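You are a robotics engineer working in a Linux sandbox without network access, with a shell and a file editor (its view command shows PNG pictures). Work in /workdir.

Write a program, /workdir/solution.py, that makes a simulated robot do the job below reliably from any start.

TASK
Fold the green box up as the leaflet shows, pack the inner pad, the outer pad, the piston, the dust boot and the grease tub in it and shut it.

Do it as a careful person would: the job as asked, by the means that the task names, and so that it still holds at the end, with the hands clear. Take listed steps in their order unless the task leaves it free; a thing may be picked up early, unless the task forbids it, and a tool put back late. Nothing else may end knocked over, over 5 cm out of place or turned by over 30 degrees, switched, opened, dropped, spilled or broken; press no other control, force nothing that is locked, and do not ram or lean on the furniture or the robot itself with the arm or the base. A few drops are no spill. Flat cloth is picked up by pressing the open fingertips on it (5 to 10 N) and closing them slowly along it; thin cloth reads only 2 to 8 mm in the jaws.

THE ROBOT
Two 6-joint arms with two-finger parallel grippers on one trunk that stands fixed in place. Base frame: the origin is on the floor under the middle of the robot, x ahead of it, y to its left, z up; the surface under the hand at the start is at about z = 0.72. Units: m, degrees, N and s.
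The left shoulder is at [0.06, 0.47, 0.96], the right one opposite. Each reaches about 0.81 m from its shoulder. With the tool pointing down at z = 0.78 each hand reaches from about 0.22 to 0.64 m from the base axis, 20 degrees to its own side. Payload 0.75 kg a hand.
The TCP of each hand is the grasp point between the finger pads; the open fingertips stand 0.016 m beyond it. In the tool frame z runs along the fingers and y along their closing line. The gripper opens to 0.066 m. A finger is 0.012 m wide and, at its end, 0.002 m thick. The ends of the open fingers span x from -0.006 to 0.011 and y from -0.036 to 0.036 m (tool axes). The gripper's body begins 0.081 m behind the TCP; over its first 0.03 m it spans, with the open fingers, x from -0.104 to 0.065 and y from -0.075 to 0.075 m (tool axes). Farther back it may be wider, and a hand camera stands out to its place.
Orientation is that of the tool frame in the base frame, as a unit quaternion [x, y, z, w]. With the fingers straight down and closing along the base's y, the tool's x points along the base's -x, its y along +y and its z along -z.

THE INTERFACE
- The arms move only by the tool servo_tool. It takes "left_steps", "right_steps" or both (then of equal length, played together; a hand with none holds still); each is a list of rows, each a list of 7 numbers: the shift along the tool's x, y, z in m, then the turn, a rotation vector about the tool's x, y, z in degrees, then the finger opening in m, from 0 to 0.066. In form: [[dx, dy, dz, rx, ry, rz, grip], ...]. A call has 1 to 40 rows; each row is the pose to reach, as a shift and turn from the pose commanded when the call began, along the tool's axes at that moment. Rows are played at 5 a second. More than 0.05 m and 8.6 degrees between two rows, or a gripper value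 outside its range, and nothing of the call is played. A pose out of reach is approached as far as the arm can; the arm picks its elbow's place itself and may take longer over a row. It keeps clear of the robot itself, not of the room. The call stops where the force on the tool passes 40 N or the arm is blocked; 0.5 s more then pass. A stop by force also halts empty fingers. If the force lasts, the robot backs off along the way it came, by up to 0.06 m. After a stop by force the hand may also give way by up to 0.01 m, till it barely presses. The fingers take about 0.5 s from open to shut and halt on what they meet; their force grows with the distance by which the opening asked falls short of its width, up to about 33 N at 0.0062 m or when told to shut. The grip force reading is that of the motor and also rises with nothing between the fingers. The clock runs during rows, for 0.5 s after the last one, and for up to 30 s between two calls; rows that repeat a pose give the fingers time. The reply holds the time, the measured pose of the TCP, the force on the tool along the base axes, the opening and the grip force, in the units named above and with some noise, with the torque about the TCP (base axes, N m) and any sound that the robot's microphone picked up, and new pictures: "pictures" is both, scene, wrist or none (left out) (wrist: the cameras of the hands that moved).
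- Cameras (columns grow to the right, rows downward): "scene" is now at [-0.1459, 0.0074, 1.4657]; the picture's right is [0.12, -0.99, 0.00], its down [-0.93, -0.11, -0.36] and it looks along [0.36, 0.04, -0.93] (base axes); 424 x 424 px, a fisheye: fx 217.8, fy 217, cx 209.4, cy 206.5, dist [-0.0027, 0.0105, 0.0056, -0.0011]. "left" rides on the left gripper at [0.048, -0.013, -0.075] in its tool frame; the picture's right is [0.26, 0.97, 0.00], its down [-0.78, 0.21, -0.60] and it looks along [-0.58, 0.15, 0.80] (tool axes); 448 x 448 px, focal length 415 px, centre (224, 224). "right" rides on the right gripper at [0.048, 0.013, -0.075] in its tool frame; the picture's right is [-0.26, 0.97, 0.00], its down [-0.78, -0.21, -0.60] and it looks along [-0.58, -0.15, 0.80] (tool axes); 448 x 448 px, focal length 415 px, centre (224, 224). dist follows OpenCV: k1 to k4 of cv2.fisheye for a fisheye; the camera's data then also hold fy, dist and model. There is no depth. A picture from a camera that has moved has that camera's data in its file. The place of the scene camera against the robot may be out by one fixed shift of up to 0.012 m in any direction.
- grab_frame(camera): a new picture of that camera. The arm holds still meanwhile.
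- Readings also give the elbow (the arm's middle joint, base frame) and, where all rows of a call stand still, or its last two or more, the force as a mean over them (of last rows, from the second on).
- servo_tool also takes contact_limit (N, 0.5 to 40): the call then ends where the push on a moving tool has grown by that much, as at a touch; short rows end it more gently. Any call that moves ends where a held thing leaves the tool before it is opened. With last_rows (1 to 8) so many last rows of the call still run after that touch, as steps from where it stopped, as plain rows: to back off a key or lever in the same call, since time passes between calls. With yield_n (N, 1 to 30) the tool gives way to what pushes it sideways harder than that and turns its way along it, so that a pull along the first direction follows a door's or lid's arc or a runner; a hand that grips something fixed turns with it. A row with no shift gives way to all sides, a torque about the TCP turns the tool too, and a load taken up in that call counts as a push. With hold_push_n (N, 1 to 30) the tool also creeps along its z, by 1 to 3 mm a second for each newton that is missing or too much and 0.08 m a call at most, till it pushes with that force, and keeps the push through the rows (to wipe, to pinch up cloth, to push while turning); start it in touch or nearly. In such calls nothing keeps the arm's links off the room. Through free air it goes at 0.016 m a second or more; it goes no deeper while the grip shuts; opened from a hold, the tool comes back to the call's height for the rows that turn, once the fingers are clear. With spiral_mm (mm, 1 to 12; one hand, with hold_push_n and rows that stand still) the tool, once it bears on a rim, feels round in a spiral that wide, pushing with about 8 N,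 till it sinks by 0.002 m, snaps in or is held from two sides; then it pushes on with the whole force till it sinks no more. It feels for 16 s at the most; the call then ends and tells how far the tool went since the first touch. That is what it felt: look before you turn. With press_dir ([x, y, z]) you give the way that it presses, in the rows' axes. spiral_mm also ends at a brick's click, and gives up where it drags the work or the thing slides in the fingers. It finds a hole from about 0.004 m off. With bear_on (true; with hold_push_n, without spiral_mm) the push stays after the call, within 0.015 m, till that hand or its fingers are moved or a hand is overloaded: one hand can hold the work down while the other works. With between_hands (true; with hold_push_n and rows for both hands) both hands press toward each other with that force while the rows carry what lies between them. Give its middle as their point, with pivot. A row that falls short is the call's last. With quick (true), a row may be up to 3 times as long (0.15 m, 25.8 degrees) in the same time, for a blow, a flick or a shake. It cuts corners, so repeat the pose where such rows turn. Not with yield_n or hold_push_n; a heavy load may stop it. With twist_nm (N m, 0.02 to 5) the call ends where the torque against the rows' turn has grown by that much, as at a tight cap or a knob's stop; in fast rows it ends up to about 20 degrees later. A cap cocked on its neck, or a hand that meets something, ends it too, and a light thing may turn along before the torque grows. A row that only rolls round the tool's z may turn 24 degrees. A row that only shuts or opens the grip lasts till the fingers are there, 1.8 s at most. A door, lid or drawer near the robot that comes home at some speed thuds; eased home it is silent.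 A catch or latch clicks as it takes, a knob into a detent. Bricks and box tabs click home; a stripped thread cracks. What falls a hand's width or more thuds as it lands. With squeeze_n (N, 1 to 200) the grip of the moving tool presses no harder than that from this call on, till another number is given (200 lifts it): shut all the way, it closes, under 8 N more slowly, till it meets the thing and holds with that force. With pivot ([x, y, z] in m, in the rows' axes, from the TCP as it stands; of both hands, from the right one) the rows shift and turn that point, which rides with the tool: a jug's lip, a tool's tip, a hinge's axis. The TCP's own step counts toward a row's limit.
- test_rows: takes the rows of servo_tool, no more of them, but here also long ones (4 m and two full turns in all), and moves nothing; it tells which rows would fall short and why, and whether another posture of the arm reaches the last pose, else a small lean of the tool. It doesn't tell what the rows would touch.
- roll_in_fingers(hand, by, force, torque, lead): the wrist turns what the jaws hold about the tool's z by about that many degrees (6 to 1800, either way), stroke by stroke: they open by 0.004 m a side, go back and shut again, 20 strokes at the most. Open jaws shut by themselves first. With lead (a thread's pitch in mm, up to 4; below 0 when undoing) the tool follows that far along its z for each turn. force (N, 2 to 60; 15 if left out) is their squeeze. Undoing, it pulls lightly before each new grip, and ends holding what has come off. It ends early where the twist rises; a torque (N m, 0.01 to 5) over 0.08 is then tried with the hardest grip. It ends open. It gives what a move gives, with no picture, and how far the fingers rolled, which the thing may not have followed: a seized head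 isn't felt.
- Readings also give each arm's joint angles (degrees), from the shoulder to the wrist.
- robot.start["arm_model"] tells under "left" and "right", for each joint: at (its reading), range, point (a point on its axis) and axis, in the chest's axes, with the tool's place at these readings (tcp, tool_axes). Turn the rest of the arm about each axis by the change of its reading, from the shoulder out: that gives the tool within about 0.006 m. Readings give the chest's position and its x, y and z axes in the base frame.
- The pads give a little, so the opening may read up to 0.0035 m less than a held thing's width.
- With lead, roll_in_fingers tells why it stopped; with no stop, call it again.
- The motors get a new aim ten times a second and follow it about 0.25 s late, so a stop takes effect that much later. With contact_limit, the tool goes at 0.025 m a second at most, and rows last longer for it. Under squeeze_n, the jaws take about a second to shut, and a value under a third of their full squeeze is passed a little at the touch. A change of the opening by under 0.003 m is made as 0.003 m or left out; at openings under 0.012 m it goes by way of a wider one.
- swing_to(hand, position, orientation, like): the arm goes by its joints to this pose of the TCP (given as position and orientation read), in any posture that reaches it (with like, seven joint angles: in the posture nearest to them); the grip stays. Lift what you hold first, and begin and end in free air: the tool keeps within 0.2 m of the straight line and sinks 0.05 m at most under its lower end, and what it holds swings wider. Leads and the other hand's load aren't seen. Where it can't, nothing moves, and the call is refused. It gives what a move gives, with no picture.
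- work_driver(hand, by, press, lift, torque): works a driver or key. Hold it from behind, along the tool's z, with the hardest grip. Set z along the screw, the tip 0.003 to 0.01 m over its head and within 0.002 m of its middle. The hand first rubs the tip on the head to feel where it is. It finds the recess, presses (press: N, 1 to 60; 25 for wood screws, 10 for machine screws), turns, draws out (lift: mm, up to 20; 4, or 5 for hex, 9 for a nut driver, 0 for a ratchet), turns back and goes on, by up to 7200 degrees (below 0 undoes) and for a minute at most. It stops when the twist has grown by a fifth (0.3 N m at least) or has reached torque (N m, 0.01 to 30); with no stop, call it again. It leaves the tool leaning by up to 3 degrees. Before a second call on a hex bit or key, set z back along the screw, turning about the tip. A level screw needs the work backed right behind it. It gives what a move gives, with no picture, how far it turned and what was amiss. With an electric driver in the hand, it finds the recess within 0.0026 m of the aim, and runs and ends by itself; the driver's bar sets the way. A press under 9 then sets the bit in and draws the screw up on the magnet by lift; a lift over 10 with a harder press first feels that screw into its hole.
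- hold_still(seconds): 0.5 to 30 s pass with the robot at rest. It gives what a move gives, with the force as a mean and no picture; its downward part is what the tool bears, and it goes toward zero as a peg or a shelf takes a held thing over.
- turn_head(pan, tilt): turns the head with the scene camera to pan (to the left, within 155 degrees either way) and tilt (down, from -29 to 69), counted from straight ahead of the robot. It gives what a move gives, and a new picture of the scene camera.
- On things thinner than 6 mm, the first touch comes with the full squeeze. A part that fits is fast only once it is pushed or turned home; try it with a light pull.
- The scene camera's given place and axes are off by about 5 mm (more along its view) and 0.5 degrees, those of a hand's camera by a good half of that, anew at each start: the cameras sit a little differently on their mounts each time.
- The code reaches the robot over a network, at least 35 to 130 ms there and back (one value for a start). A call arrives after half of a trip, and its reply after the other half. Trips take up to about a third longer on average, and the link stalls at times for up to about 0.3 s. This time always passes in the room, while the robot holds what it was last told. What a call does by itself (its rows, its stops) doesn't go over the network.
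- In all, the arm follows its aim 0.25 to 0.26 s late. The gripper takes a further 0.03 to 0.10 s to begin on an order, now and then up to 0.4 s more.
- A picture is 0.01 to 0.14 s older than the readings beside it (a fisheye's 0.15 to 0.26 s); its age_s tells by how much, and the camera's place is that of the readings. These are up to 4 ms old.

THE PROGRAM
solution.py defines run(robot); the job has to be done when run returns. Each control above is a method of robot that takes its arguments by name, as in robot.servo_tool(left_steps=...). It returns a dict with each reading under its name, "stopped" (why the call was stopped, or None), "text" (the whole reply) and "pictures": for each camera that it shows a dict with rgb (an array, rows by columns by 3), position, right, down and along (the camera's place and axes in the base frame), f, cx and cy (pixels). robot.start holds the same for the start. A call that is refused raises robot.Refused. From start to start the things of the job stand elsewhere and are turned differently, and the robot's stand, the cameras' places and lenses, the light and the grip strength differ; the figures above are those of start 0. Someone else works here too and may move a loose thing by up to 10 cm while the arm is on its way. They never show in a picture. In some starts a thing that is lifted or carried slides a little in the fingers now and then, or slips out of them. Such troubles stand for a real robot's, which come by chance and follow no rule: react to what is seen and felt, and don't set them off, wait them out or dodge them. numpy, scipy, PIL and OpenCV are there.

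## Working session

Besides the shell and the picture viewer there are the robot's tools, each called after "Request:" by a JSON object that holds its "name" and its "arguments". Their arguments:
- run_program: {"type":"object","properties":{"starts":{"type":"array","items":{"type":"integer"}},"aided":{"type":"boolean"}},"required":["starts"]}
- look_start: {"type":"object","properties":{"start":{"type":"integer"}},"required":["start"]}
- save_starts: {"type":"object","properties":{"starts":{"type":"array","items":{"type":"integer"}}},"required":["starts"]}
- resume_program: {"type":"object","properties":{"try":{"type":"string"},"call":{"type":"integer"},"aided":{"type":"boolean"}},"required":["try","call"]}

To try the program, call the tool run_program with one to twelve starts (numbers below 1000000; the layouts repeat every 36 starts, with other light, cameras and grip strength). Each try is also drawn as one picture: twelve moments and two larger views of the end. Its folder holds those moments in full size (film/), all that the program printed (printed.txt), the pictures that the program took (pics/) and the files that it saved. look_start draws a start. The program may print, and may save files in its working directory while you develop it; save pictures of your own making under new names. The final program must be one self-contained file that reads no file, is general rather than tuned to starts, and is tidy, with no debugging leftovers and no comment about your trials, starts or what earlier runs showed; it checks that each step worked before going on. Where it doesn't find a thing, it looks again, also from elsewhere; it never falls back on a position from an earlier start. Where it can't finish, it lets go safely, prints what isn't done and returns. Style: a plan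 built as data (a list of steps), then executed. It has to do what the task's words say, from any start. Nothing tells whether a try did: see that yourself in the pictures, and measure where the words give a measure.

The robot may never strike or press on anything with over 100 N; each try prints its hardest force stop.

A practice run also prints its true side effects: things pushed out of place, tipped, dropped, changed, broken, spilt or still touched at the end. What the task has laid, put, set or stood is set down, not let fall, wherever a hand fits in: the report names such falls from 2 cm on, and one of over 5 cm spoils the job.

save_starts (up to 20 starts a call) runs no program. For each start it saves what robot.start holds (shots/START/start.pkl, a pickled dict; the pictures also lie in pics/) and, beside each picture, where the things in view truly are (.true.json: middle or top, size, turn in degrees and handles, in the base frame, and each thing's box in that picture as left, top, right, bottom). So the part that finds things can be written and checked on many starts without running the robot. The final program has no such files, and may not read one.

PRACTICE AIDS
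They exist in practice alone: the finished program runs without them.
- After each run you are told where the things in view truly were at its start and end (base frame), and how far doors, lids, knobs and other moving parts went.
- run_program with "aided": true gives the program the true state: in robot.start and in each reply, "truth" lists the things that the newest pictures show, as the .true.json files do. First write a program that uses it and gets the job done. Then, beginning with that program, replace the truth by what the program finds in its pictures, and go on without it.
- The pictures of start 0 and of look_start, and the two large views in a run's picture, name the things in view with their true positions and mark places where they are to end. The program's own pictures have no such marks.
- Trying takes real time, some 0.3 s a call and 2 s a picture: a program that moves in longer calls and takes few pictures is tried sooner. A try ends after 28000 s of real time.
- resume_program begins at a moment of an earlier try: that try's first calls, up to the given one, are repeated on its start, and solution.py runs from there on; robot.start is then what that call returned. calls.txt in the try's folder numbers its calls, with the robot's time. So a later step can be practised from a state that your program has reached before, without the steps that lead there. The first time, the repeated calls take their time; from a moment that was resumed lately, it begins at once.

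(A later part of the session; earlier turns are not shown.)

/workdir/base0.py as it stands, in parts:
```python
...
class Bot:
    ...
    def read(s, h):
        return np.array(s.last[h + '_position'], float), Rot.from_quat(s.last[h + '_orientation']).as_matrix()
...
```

```bash
cd /workdir; ls -R runs/003_start0 | head -60; cat runs/003_start0/calls.txt | head -30; python3 -c "
import pickle, numpy as np, cv2,glob
f=sorted(glob.glob('runs/003_start0/pics/*left.png'))
print(f)
ims=[cv2.imread(x)[::-1,::-1] for x in f]
ims=ims[-9:]
g=np.vstack([np.hstack([cv2.resize(ims[j],None,fx=1.7,fy=1.7,interpolation=cv2.INTER_CUBIC) for j in p]) for p in ((1,2),(3,4))])
cv2.imwrite('v/a.png',g)
g=np.vstack([np.hstack([cv2.resize(ims[j],None,fx=1.5,fy=1.5,interpolation=cv2.INTER_CUBIC) for j in p]) for p in ((6,5),(8,7))])
cv2.imwrite('v/b.png',g)
"
```

```text
runs/003_start0:
calls.txt
film
film.png
l0.pkl
l1.pkl
l2.pkl
l3.pkl
l4.pkl
l5.pkl
l6.pkl
l7.pkl
l8.pkl
pics
printed.txt
solution.py

runs/003_start0/film:
00_0s.png
01_0s.png
02_6s.png
03_6s.png
04_11s.png
05_11s.png
06_18s.png
07_18s.png
08_24s.png
09_24s.png
10_24s.png
11_24s.png

runs/003_start0/pics:
000_left.json
000_left.png
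000_right.json
000_right.png
000_scene.json
000_scene.png
003_left.json
003_left.png
006_left.json
006_left.png
008_left.json
008_left.png
010_left.json
010_left.png
013_left.json
013_left.png
015_left.json
015_left.png
017_left.json
017_left.png
020_left.json
020_left.png
022_left.json
022_left.png
024_scene.json
024_scene.png
1 2.0 s servo_tool
2 4.0 s servo_tool
3 4.2 s grab_frame
4 5.8 s servo_tool
5 5.9 s grab_frame
6 7.5 s servo_tool
7 7.7 s grab_frame
8 9.5 s servo_tool
9 9.6 s grab_frame
10 11.3 s servo_tool
11 11.4 s grab_frame
12 14.0 s servo_tool
13 14.2 s grab_frame
14 15.8 s servo_tool
15 15.9 s grab_frame
16 18.2 s servo_tool
17 18.3 s grab_frame
18 20.8 s servo_tool
19 20.9 s grab_frame
20 22.9 s servo_tool
21 24.2 s turn_head
['runs/003_start0/pics/000_left.png', 'runs/003_start0/pics/003_left.png', 'runs/003_start0/pics/006_left.png', 'runs/003_start0/pics/008_left.png', 'runs/003_start0/pics/010_left.png', 'runs/003_start0/pics/013_left.png', 'runs/003_start0/pics/015_left.png', 'runs/003_start0/pics/017_left.png', 'runs/003_start0/pics/020_left.png', 'runs/003_start0/pics/022_left.png']
```

View /workdir/v/a.png

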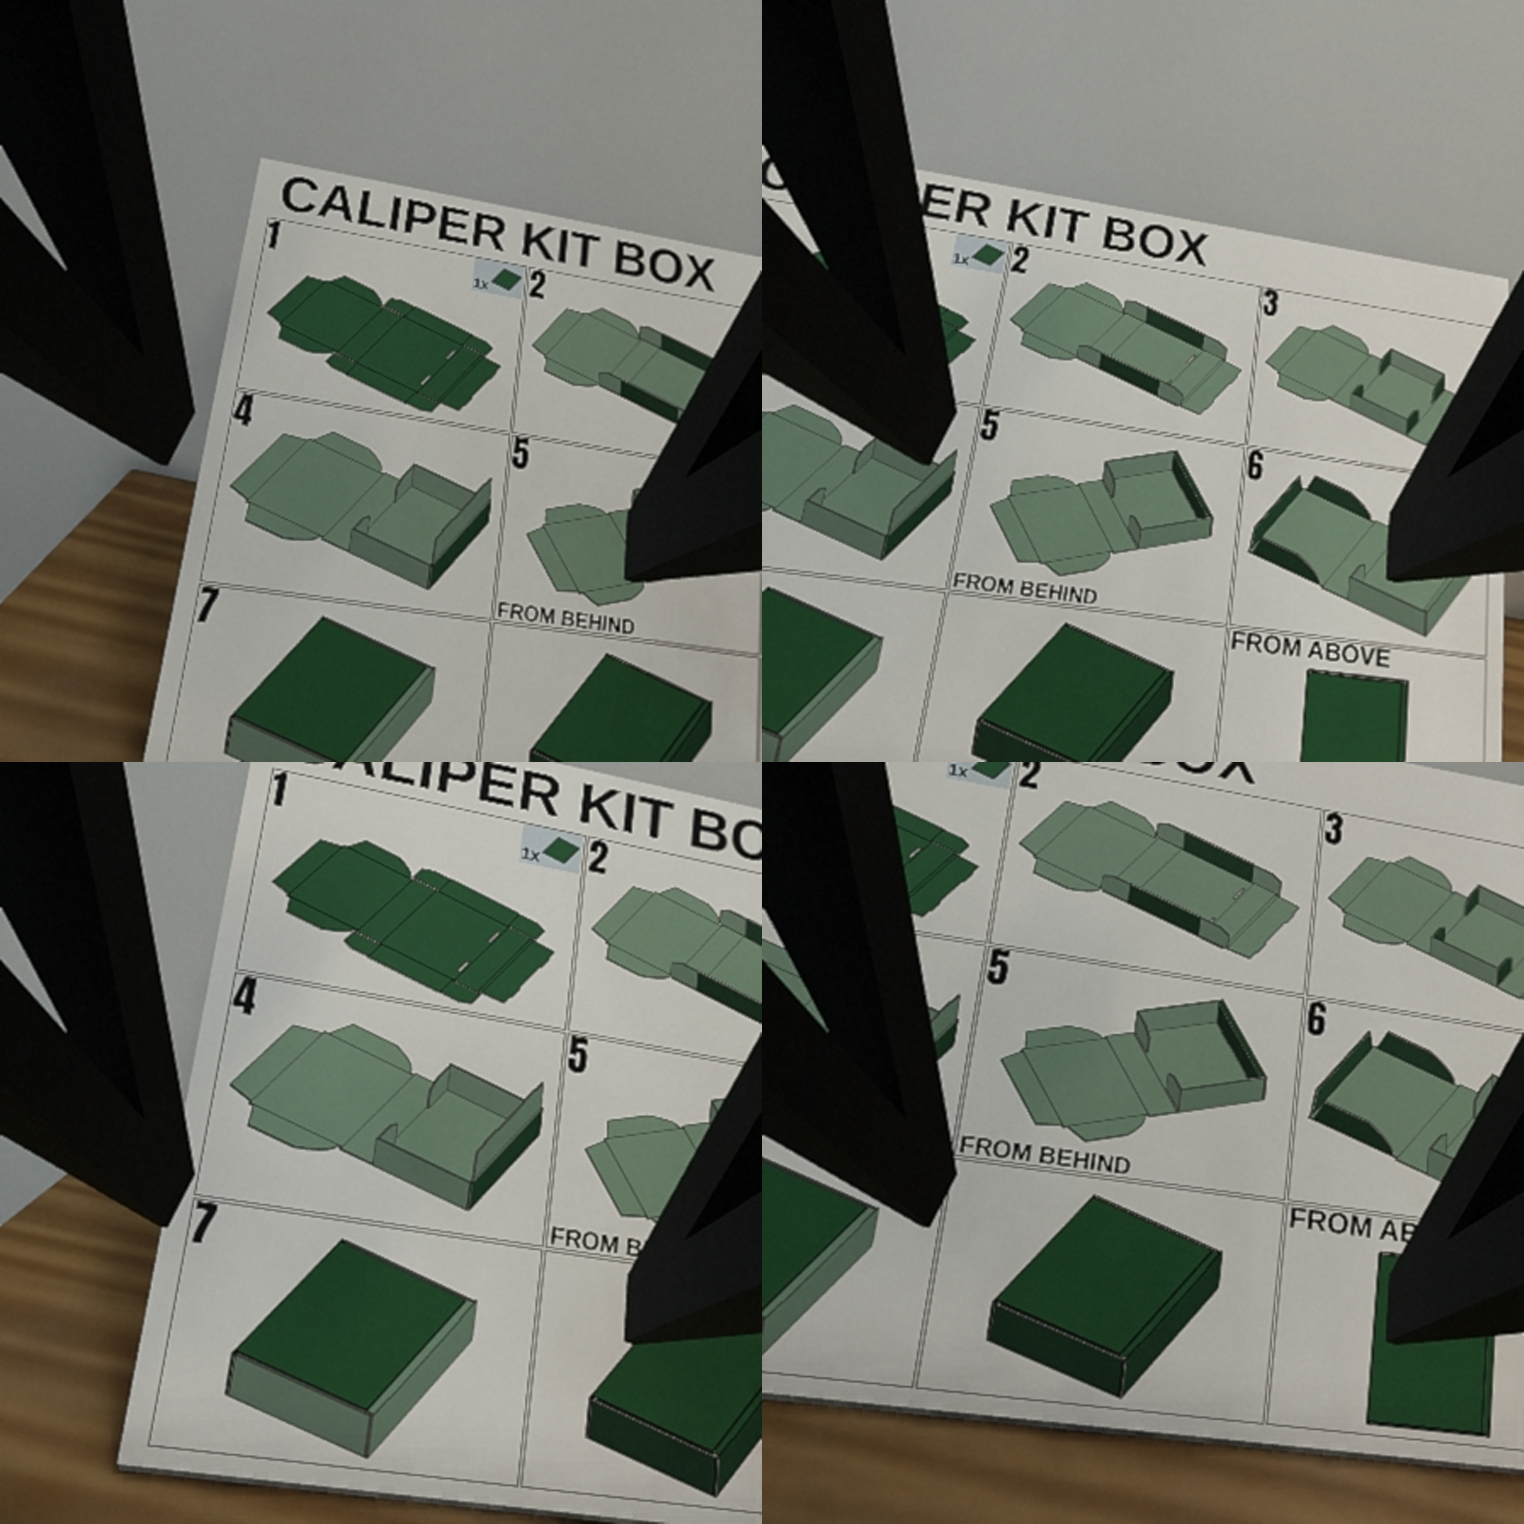

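View /workdir/v/b.png

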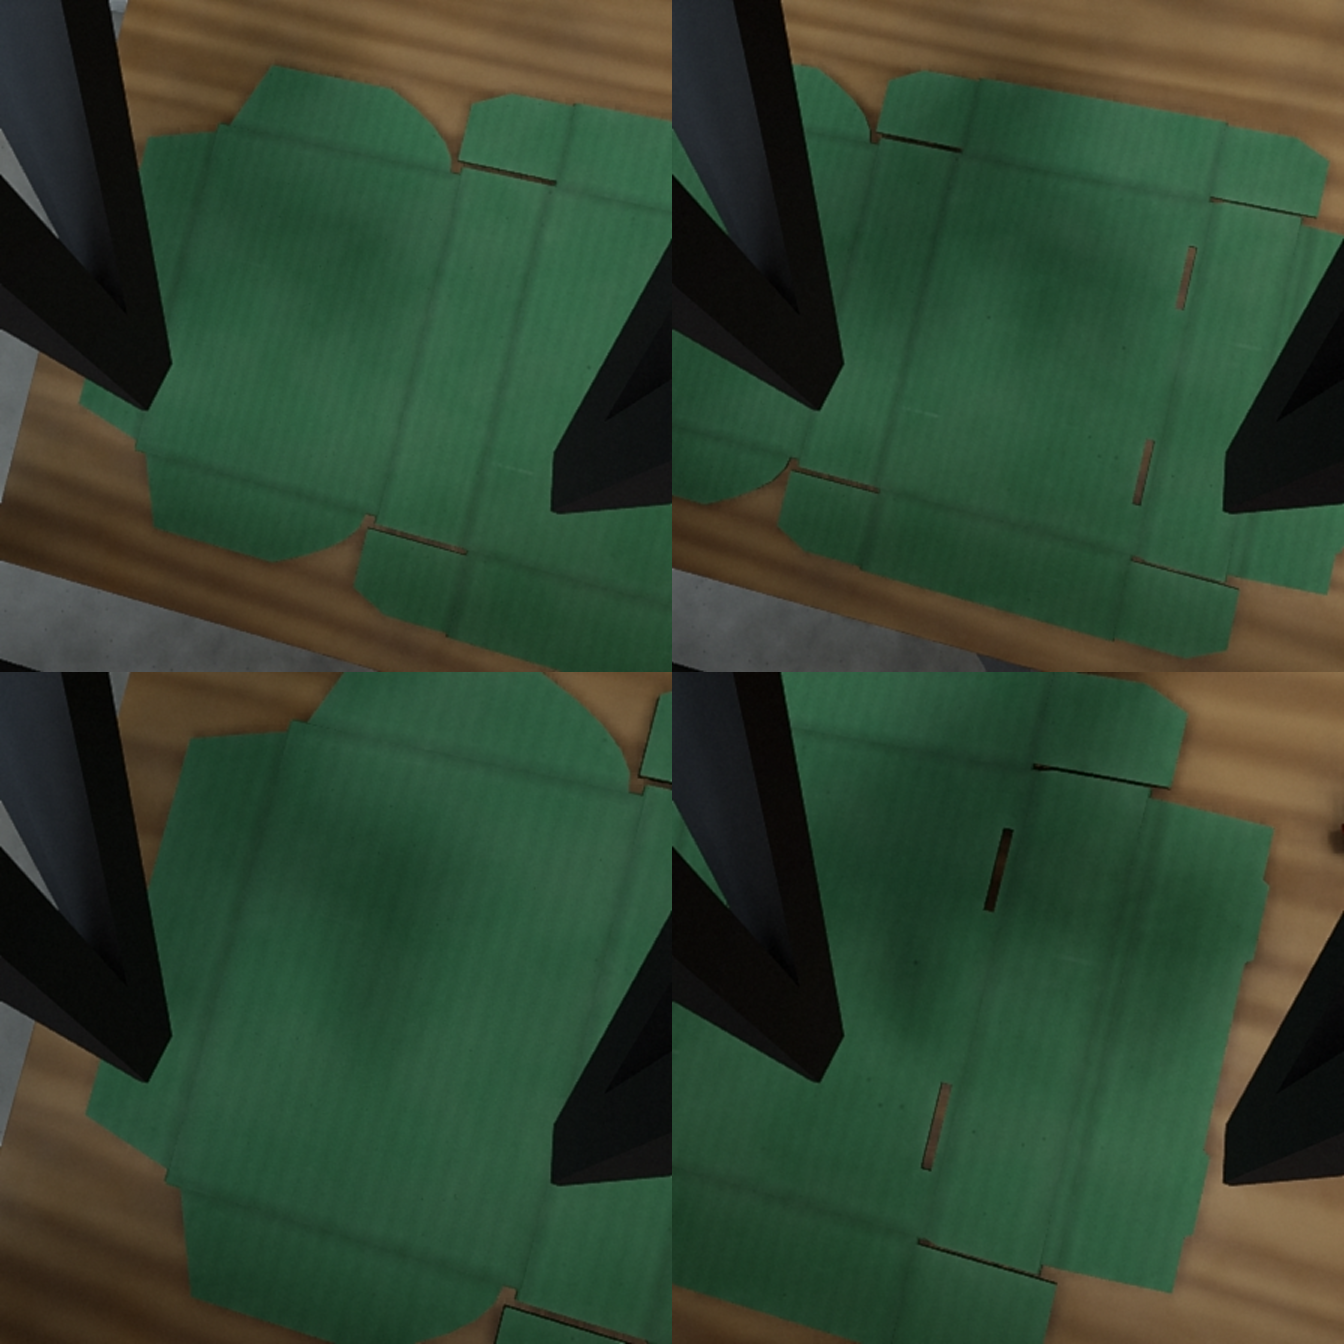

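View /workdir/runs/003_start0/film.png

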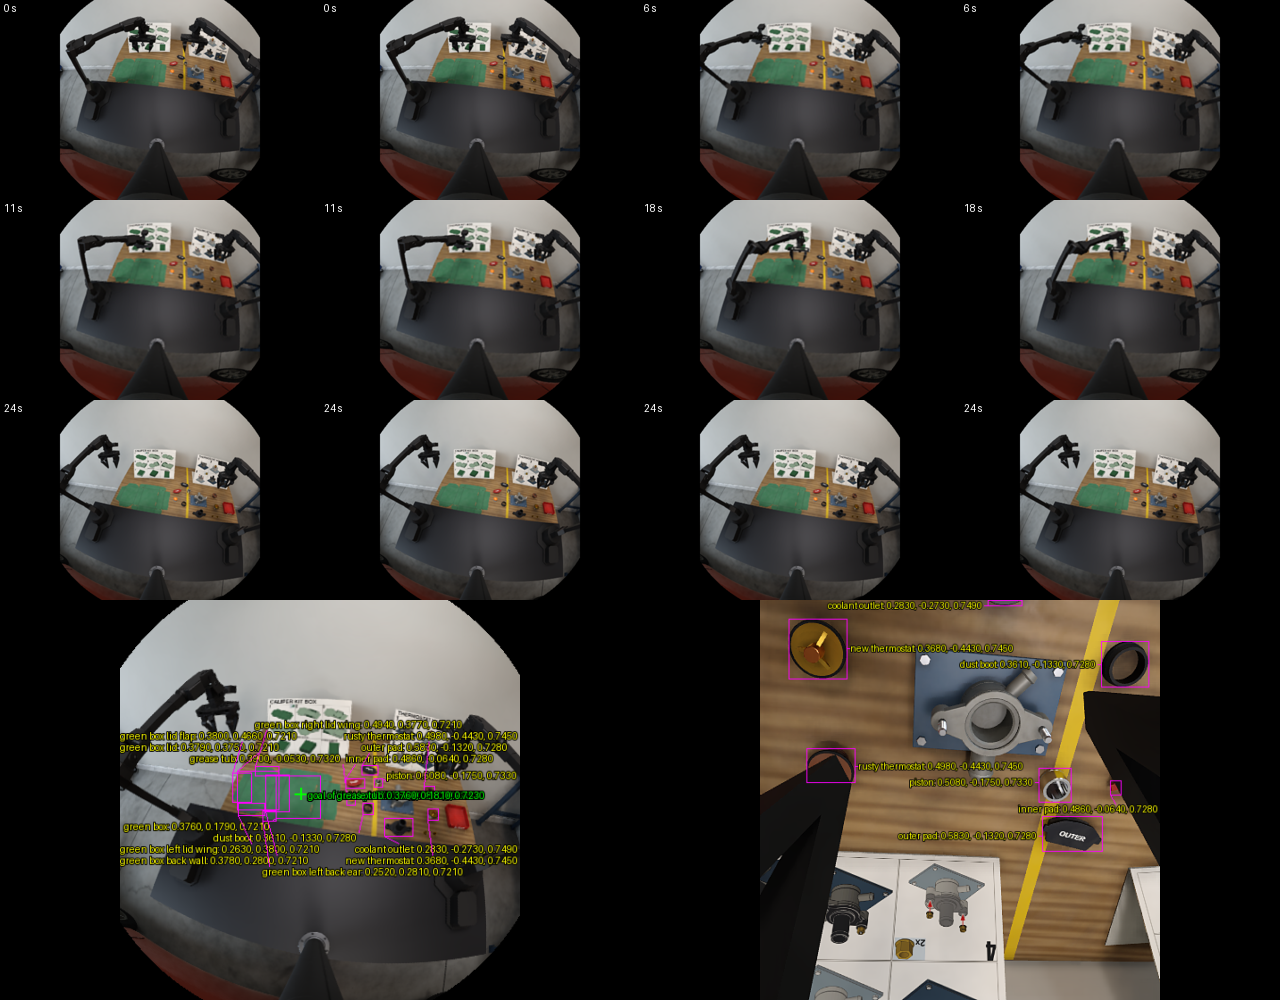

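```bash
cd /workdir; python3 -c "
import cv2,pickle
print(cv2.imread('runs/003_start0/film/04_11s.png').shape)
for k in (5,6,7,8):
    d=pickle.load(open(f'runs/003_start0/l{k}.pkl','rb'))
    print(k,[t['name'] for t in d['truth']['things']] if isinstance(d['truth'],dict) else [t['name'] for t in d['truth']])
d=pickle.load(open(f'runs/003_start0/l6.pkl','rb'))
T=d['truth']
for t in T: print(t)
"
```

```text
(400, 640, 3)
5 ['green box', 'inner pad', 'green box inside', 'outer pad', 'piston', 'dust boot', 'grease tub', 'green box front wall', 'green box left side', 'green box back wall', 'green box wall top', 'green box left front ear', 'green box inner wall', 'green box right side', 'green box left back ear', 'green box right front ear']
6 ['green box', 'inner pad', 'green box inside', 'outer pad', 'piston', 'dust boot', 'grease tub', 'green box back wall', 'green box lid', 'green box left lid wing', 'green box left back ear', 'green box right lid wing', 'green box right back ear', 'green box lid flap', 'green box left side', 'coolant outlet']
7 ['green box', 'inner pad', 'green box inside', 'outer pad', 'piston', 'dust boot', 'grease tub', 'green box front wall', 'green box wall top', 'green box inner wall', 'green box left front ear', 'green box right front ear', 'green box left side', 'green box right side', 'green box back wall', 'green box left back ear']
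8 ['green box', 'inner pad', 'green box inside', 'outer pad', 'piston', 'dust boot', 'grease tub', 'green box lid', 'green box lid flap', 'green box left lid wing', 'green box back wall', 'green box right lid wing', 'green box left back ear', 'green box right back ear', 'green box left side', 'green box right side']
{'name': 'green box', 'centre': [0.376, 0.179, 0.721], 'size': [0.203, 0.153, 0.003], 'yaw': -1.0, 'tilt': 0, 'foot_top_z': [0.72, 0.723]}
{'name': 'inner pad', 'centre': [0.486, -0.064, 0.728], 'size': [0.088, 0.042, 0.016], 'yaw': 117.0, 'tilt': 0, 'foot_top_z': [0.72, 0.736]}
{'name': 'green box inside', 'top': [0.376, 0.181, 0.723], 'size': [0.176, 0.116], 'yaw': -1.0}
{'name': 'outer pad', 'centre': [0.583, -0.132, 0.728], 'size': [0.088, 0.042, 0.016], 'yaw': 77.0, 'tilt': 0, 'foot_top_z': [0.72, 0.736]}
{'name': 'piston', 'centre': [0.508, -0.175, 0.733], 'size': [0.034, 0.034, 0.026], 'yaw': 29.0, 'tilt': 0, 'foot_top_z': [0.72, 0.746]}
{'name': 'dust boot', 'centre': [0.361, -0.133, 0.728], 'size': [0.044, 0.042, 0.016], 'yaw': -50.0, 'tilt': 0, 'foot_top_z': [0.72, 0.736]}
{'name': 'grease tub', 'centre': [0.39, -0.053, 0.732], 'size': [0.036, 0.036, 0.024], 'yaw': -138.0, 'tilt': 0, 'foot_top_z': [0.72, 0.744]}
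{'name': 'green box back wall', 'centre': [0.378, 0.28, 0.721], 'moves': 'turns', 'axis': [1.0, -0.01, 0.0], 'pivot': [0.377, 0.255, 0.721], 'now': -0.0, 'shut_open': [90.0, 0.0]}
{'name': 'green box lid', 'centre': [0.379, 0.375, 0.721], 'moves': 'turns', 'axis': [1.0, -0.01, 0.0], 'pivot': [0.378, 0.303, 0.721], 'now': 0.0, 'shut_open': [90.0, 0.0]}
{'name': 'green box left lid wing', 'centre': [0.263, 0.38, 0.721], 'handles': [[0.25, 0.391, 0.721]], 'moves': 'turns', 'axis': [0.01, 1.0, 0.0], 'pivot': [0.282, 0.376, 0.721], 'now': 0.0, 'shut_open': [90.0, 0.0]}
{'name': 'green box left back ear', 'centre': [0.252, 0.281, 0.721], 'handles': [[0.262, 0.301, 0.721]], 'moves': 'turns', 'axis': [1.0, -0.01, 0.0], 'pivot': [0.251, 0.254, 0.721], 'now': 0.0, 'shut_open': [90.0, 0.0]}
{'name': 'green box right lid wing', 'centre': [0.494, 0.377, 0.721], 'handles': [[0.508, 0.388, 0.721]], 'moves': 'turns', 'axis': [-0.01, -1.0, 0.0], 'pivot': [0.476, 0.374, 0.721], 'now': 0.0, 'shut_open': [90.0, 0.0]}
{'name': 'green box right back ear', 'centre': [0.503, 0.278, 0.721], 'handles': [[0.499, 0.298, 0.721]], 'moves': 'turns', 'axis': [1.0, -0.01, 0.0], 'pivot': [0.503, 0.251, 0.721], 'now': 0.0, 'shut_open': [90.0, 0.0]}
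{'name': 'green box lid flap', 'centre': [0.38, 0.466, 0.721], 'handles': [[0.38, 0.478, 0.721]], 'moves': 'turns', 'axis': [1.0, -0.01, 0.0], 'pivot': [0.38, 0.446, 0.721], 'now': 0.0, 'shut_open': [90.0, 0.0]}
{'name': 'green box left side', 'centre': [0.251, 0.18, 0.721], 'moves': 'turns', 'axis': [0.01, 1.0, 0.0], 'pivot': [0.275, 0.18, 0.721], 'now': 0.0, 'shut_open': [90.0, 0.0]}
{'name': 'coolant outlet', 'centre': [0.283, -0.273, 0.749], 'size': [0.122, 0.068, 0.058], 'yaw': -90.0, 'tilt': 0, 'foot_top_z': [0.72, 0.778]}
```

```bash
cd /workdir; cat > geo.py <<'E'
import json,glob,pickle,numpy as np
from scipy.optimize import least_squares
obs=[]
for s in range(36):
    T={}
    for f in glob.glob(f'shots/{s}/pics/*.true.json'):
        for t in json.load(open(f))['things']: T[t['name']]=t
    b=T['green box']
    obs.append((b,{n:t for n,t in T.items() if 'pivot' in t}))
keys=sorted({(n,k) for b,T in obs for n,t in T.items() for k in('centre','pivot','handles') if k in t})
def res(x):
    L=x[:2*len(keys)].reshape(-1,2); P=x[2*len(keys):].reshape(-1,3); r=[]
    for (b,T),p in zip(obs,P):
        c,s=np.cos(p[2]),np.sin(p[2]); R=np.array([[c,-s],[s,c]])
        r+=list(p[:2]-b['centre'][:2]); r.append((p[2]-np.radians(b['yaw']))*0.05)
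        for i,(n,k) in enumerate(keys):
            if n in T and k in T[n]:
                v=T[n][k]; v=v[0] if k=='handles' else v
                r+=list(R@L[i]+p[:2]-v[:2])
    return r
x0=np.r_[np.zeros(2*len(keys)),np.ravel([[*b['centre'][:2],np.radians(b['yaw'])] for b,T in obs])]
x=least_squares(res,x0).x
for k,l in zip(keys,x[:2*len(keys)].reshape(-1,2)): print(k,np.round(l*1000,1))
print(x[2*len(keys):][:3],np.degrees(x[2*len(keys)+2]))
E
python3 geo.py; python3 -c "
import cv2,numpy as np
a=cv2.imread('runs/003_start0/pics/015_left.png')[::-1,::-1]
b=cv2.imread('runs/003_start0/pics/017_left.png')[::-1,::-1]
print(a[200,200],a[20,200])
"
```

```text
('green box back wall', 'centre') [1.000e-01 1.008e+02]
('green box back wall', 'pivot') [-0.1 76.5]
('green box front wall', 'centre') [ 1.000e-01 -1.008e+02]
('green box front wall', 'pivot') [  0.1 -76.6]
('green box inner wall', 'centre') [ 1.00e-01 -1.55e+02]
('green box inner wall', 'handles') [ 1.000e-01 -1.708e+02]
('green box inner wall', 'pivot') [   0.2 -131.4]
('green box left back ear', 'centre') [-125.4  100.2]
('green box left back ear', 'handles') [-116.   120.7]
('green box left back ear', 'pivot') [-126.    73.3]
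('green box left front ear', 'centre') [-125.5 -102.4]
('green box left front ear', 'handles') [-115.7 -125.2]
('green box left front ear', 'pivot') [-126.2  -73.3]
('green box left lid wing', 'centre') [-115.5  199.1]
('green box left lid wing', 'handles') [-129.   210.3]
('green box left lid wing', 'pivot') [-97.2 196.4]
('green box left side', 'centre') [-125.6   -0. ]
('green box left side', 'pivot') [-1.014e+02 -1.000e-01]
('green box lid', 'centre') [-1.000e-01  1.966e+02]
('green box lid', 'pivot') [ -0.  124.7]
('green box right back ear', 'centre') [125.4 100.3]
('green box right back ear', 'handles') [121.3 120.7]
('green box right back ear', 'pivot') [126.3  73.4]
('green box right front ear', 'centre') [ 125.6 -102.5]
('green box right front ear', 'handles') [ 121.4 -125.1]
('green box right front ear', 'pivot') [126.3 -73.1]
('green box right lid wing', 'centre') [115.3 199.3]
('green box right lid wing', 'handles') [129.1 210.5]
('green box right lid wing', 'pivot') [ 97.2 196.4]
('green box right side', 'centre') [ 1.258e+02 -1.000e-01]
('green box right side', 'pivot') [1.015e+02 1.000e-01]
('green box wall top', 'centre') [ 1.000e-01 -1.282e+02]
('green box wall top', 'pivot') [ 1.000e-01 -1.246e+02]
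[ 0.37628667  0.1788271  -0.01285654] -0.7366255083999212
[58 83 43] [ 50  78 100]
```

```bash
cd /workdir; cat > rect.py <<'E'
import pickle,numpy as np,cv2
# features in upside-down 1.5x pictures -> blank coordinates (mm)
def raw(u,v,ox,oy): return [447-((u-ox+.5)/1.5-.5),447-((v-oy+.5)/1.5-.5)]
F={5:[(raw(963,151,672,0),(101.5,76.5)),(raw(1222,201,672,0),(101.5,-76.5)),(raw(1142,561,672,0),(-101.5,-76.5)),(raw(880,491,672,0),(-101.5,76.5)),(raw(975,79,672,0),(150,73.3)),(raw(1228,123,672,0),(150,-73.3)),(raw(1114,640,672,0),(-150,-73.3)),(raw(861,568,672,0),(-150,73.3))],
   6:[(raw(556,183,0,0),(101.5,76.5)),(raw(467,553,0,0),(-101.5,76.5)),(raw(575,104,0,0),(150,73.3)),(raw(446,636,0,0),(-150,73.3)),(raw(457,173,0,0),(97.5,124.7)),(raw(369,516,0,0),(-97.5,124.7)),(raw(218,126,0,0),(97.5,267.5)),(raw(135,449,0,0),(-97.5,267.5))]}
out=[]
for k in (5,6):
    p=pickle.load(open(f'runs/003_start0/l{k}.pkl','rb'))['pictures']['left']
    K=np.array([[p['f'],0,p['cx']-.5],[0,p['f'],p['cy']-.5],[0,0,1]])
    uv=np.array([a for a,b in F[k]],float); X=np.array([[*b,3] for a,b in F[k]],float)/1000
    ok,rv,tv=cv2.solvePnP(X,uv,K,None,flags=cv2.SOLVEPNP_IPPE); rv,tv=cv2.solvePnPRefineLM(X,uv,K,None,rv,tv)
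    print(np.round(cv2.projectPoints(X,rv,tv,K,None)[0][:,0]-uv,1).T)
    R=cv2.Rodrigues(rv)[0]; a=-0.01286; B=np.array([[np.cos(a),-np.sin(a),0],[np.sin(a),np.cos(a),0],[0,0,1]])
    C=B@(-R.T@tv[:,0])+[0.3763,0.1788,0.72]; Rw=B@R.T
    Rr=np.array([p['right'],p['down'],p['along']]).T
    print('cam true',C,'read',p['position'],'rot err',np.degrees(cv2.Rodrigues(Rw@Rr.T)[0][:,0]))
    S=3; ys=np.arange(320,-190,-1/S); xs=np.arange(160,-160,-1/S)
    G=np.stack([*np.meshgrid(xs,ys,indexing='ij'),np.full((len(xs),len(ys)),3.)],-1)/1000
    q=(G@R.T+tv[:,0])@K.T; q=(q[...,:2]/q[...,2:]).astype(np.float32)
    out.append(cv2.remap(p['rgb'],q[...,0],q[...,1],cv2.INTER_CUBIC))
g=out[0].copy(); g[:,:int((320-100)*3)]=out[1][:,:int((320-100)*3)]
g=np.clip(g*1.6,0,255).astype(np.uint8)
for y in range(-180,320,20):
    u=int((320-y)*3); cv2.line(g,(u,470),(u,490),(255,255,255),1); cv2.putText(g,str(y),(u-14,465),0,.4,(255,255,255))
for x in range(-160,161,20):
    v=int((160-x)*3); cv2.line(g,(370,v),(390,v),(255,255,255),1); cv2.putText(g,str(x),(392,v+4),0,.4,(255,255,255))
cv2.imwrite('v/a.png',g[...,::-1])
E
python3 rect.py
```

```text
[[ -11.7  202.3   26.6 -175.    24.9  237.   -19.6 -211.2]
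 [ -60.7 -111.3   65.2  104.1  -94.3 -145.   105.8  140.1]]
cam true [ 0.52544267 -0.0979325   0.17974829] read [0.3523 0.1485 1.0712] rot err [116.18889642  94.16798676   3.11434329]
[[ 4.3  3.8 -0.8  0.2 -2.2 -4.5 -0.7 -0.3]
 [-1.2  2.4  2.3 -2.7 -0.7 -0.9  1.  -0.1]]
cam true [0.36249558 0.30377487 1.06879805] read [0.3569 0.305  1.0615] rot err [-1.35220684  2.63585053  1.01390682]
```

View /workdir/v/a.png

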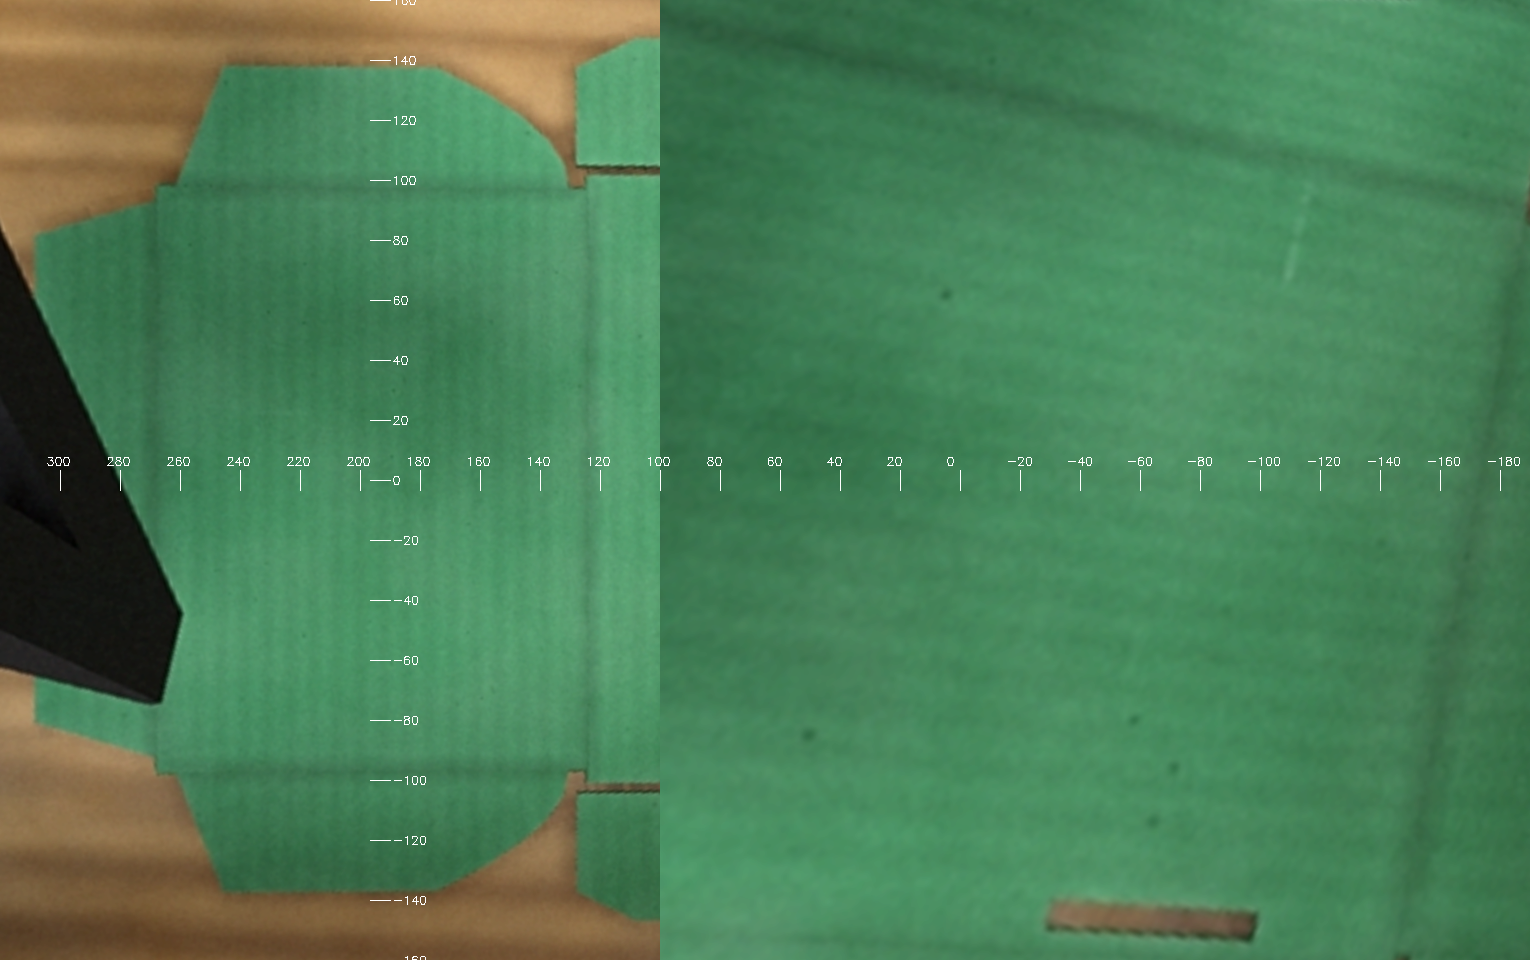

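```bash
cd /workdir; python3 - <<'E'
s=open('rect.py').read()
s=s.replace("ok,rv,tv=cv2.solvePnP(X,uv,K,None,flags=cv2.SOLVEPNP_IPPE); ","Rr=np.array([p['right'],p['down'],p['along']]); rv=cv2.Rodrigues(Rr)[0]; tv=(Rr@(np.array([.3763,.1788,.72])-p['position'])).reshape(3,1); ")
s=s.replace("(raw(963,151,672,0),(101.5,76.5)),(raw(1222,201,672,0),(101.5,-76.5)),(raw(1142,561,672,0),(-101.5,-76.5)),(raw(880,491,672,0),(-101.5,76.5))","(raw(963,151,672,0),(102.5,73.3)),(raw(1210,199,672,0),(102.5,-73.3)),(raw(1131,558,672,0),(-102.5,-73.3)),(raw(880,491,672,0),(-102.5,73.3))")
s=s.replace("(101.5,76.5)),(raw(467,553,0,0),(-101.5,76.5))","(102.5,73.3)),(raw(467,553,0,0),(-102.5,73.3))")
s=s.replace("for k in (5,6):","F[7]=[(raw(1033,766,672,672),(102.5,-73.3)),(raw(918,1241,672,672),(-102.5,-73.3)),(raw(1172,788,672,672),(103,-131.5)),(raw(1056,1283,672,672),(-103,-131.5))]\nfor k in (5,6,7):")
s=s.replace("g=np.clip","g[:,int((320+135)*3):]=out[2][:,int((320+135)*3):]\ng=np.clip")
open('rect.py','w').write(s)
E
python3 rect.py
```

```text
[[ 0.8  0.8  0.3 -0.8 -3.2  1.1  1.4 -0.6]
 [-1.2 -0.8  1.2  0.4  1.4  1.8 -0.9 -2. ]]
cam true [0.36210313 0.15728629 1.08151428] read [0.3523 0.1485 1.0712] rot err [-1.67852401  3.48020997  0.16045273]
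[[ 1.5  1.4  0.7  1.4 -1.1 -3.6 -0.2 -0.1]
 [-1.   0.9  1.9 -1.6 -0.9 -0.2  0.7  0.3]]
cam true [0.36274767 0.30269632 1.07007604] read [0.3569 0.305  1.0615] rot err [-1.3182564   2.68242561  1.01342617]
[[-0.5 -0.4  0.5  0.3]
 [ 0.3 -0.  -0.1 -0.2]]
cam true [0.3651783  0.05373151 0.9787326 ] read [0.3537 0.0482 0.9715] rot err [-0.25161115  3.86466992  0.47010101]
```

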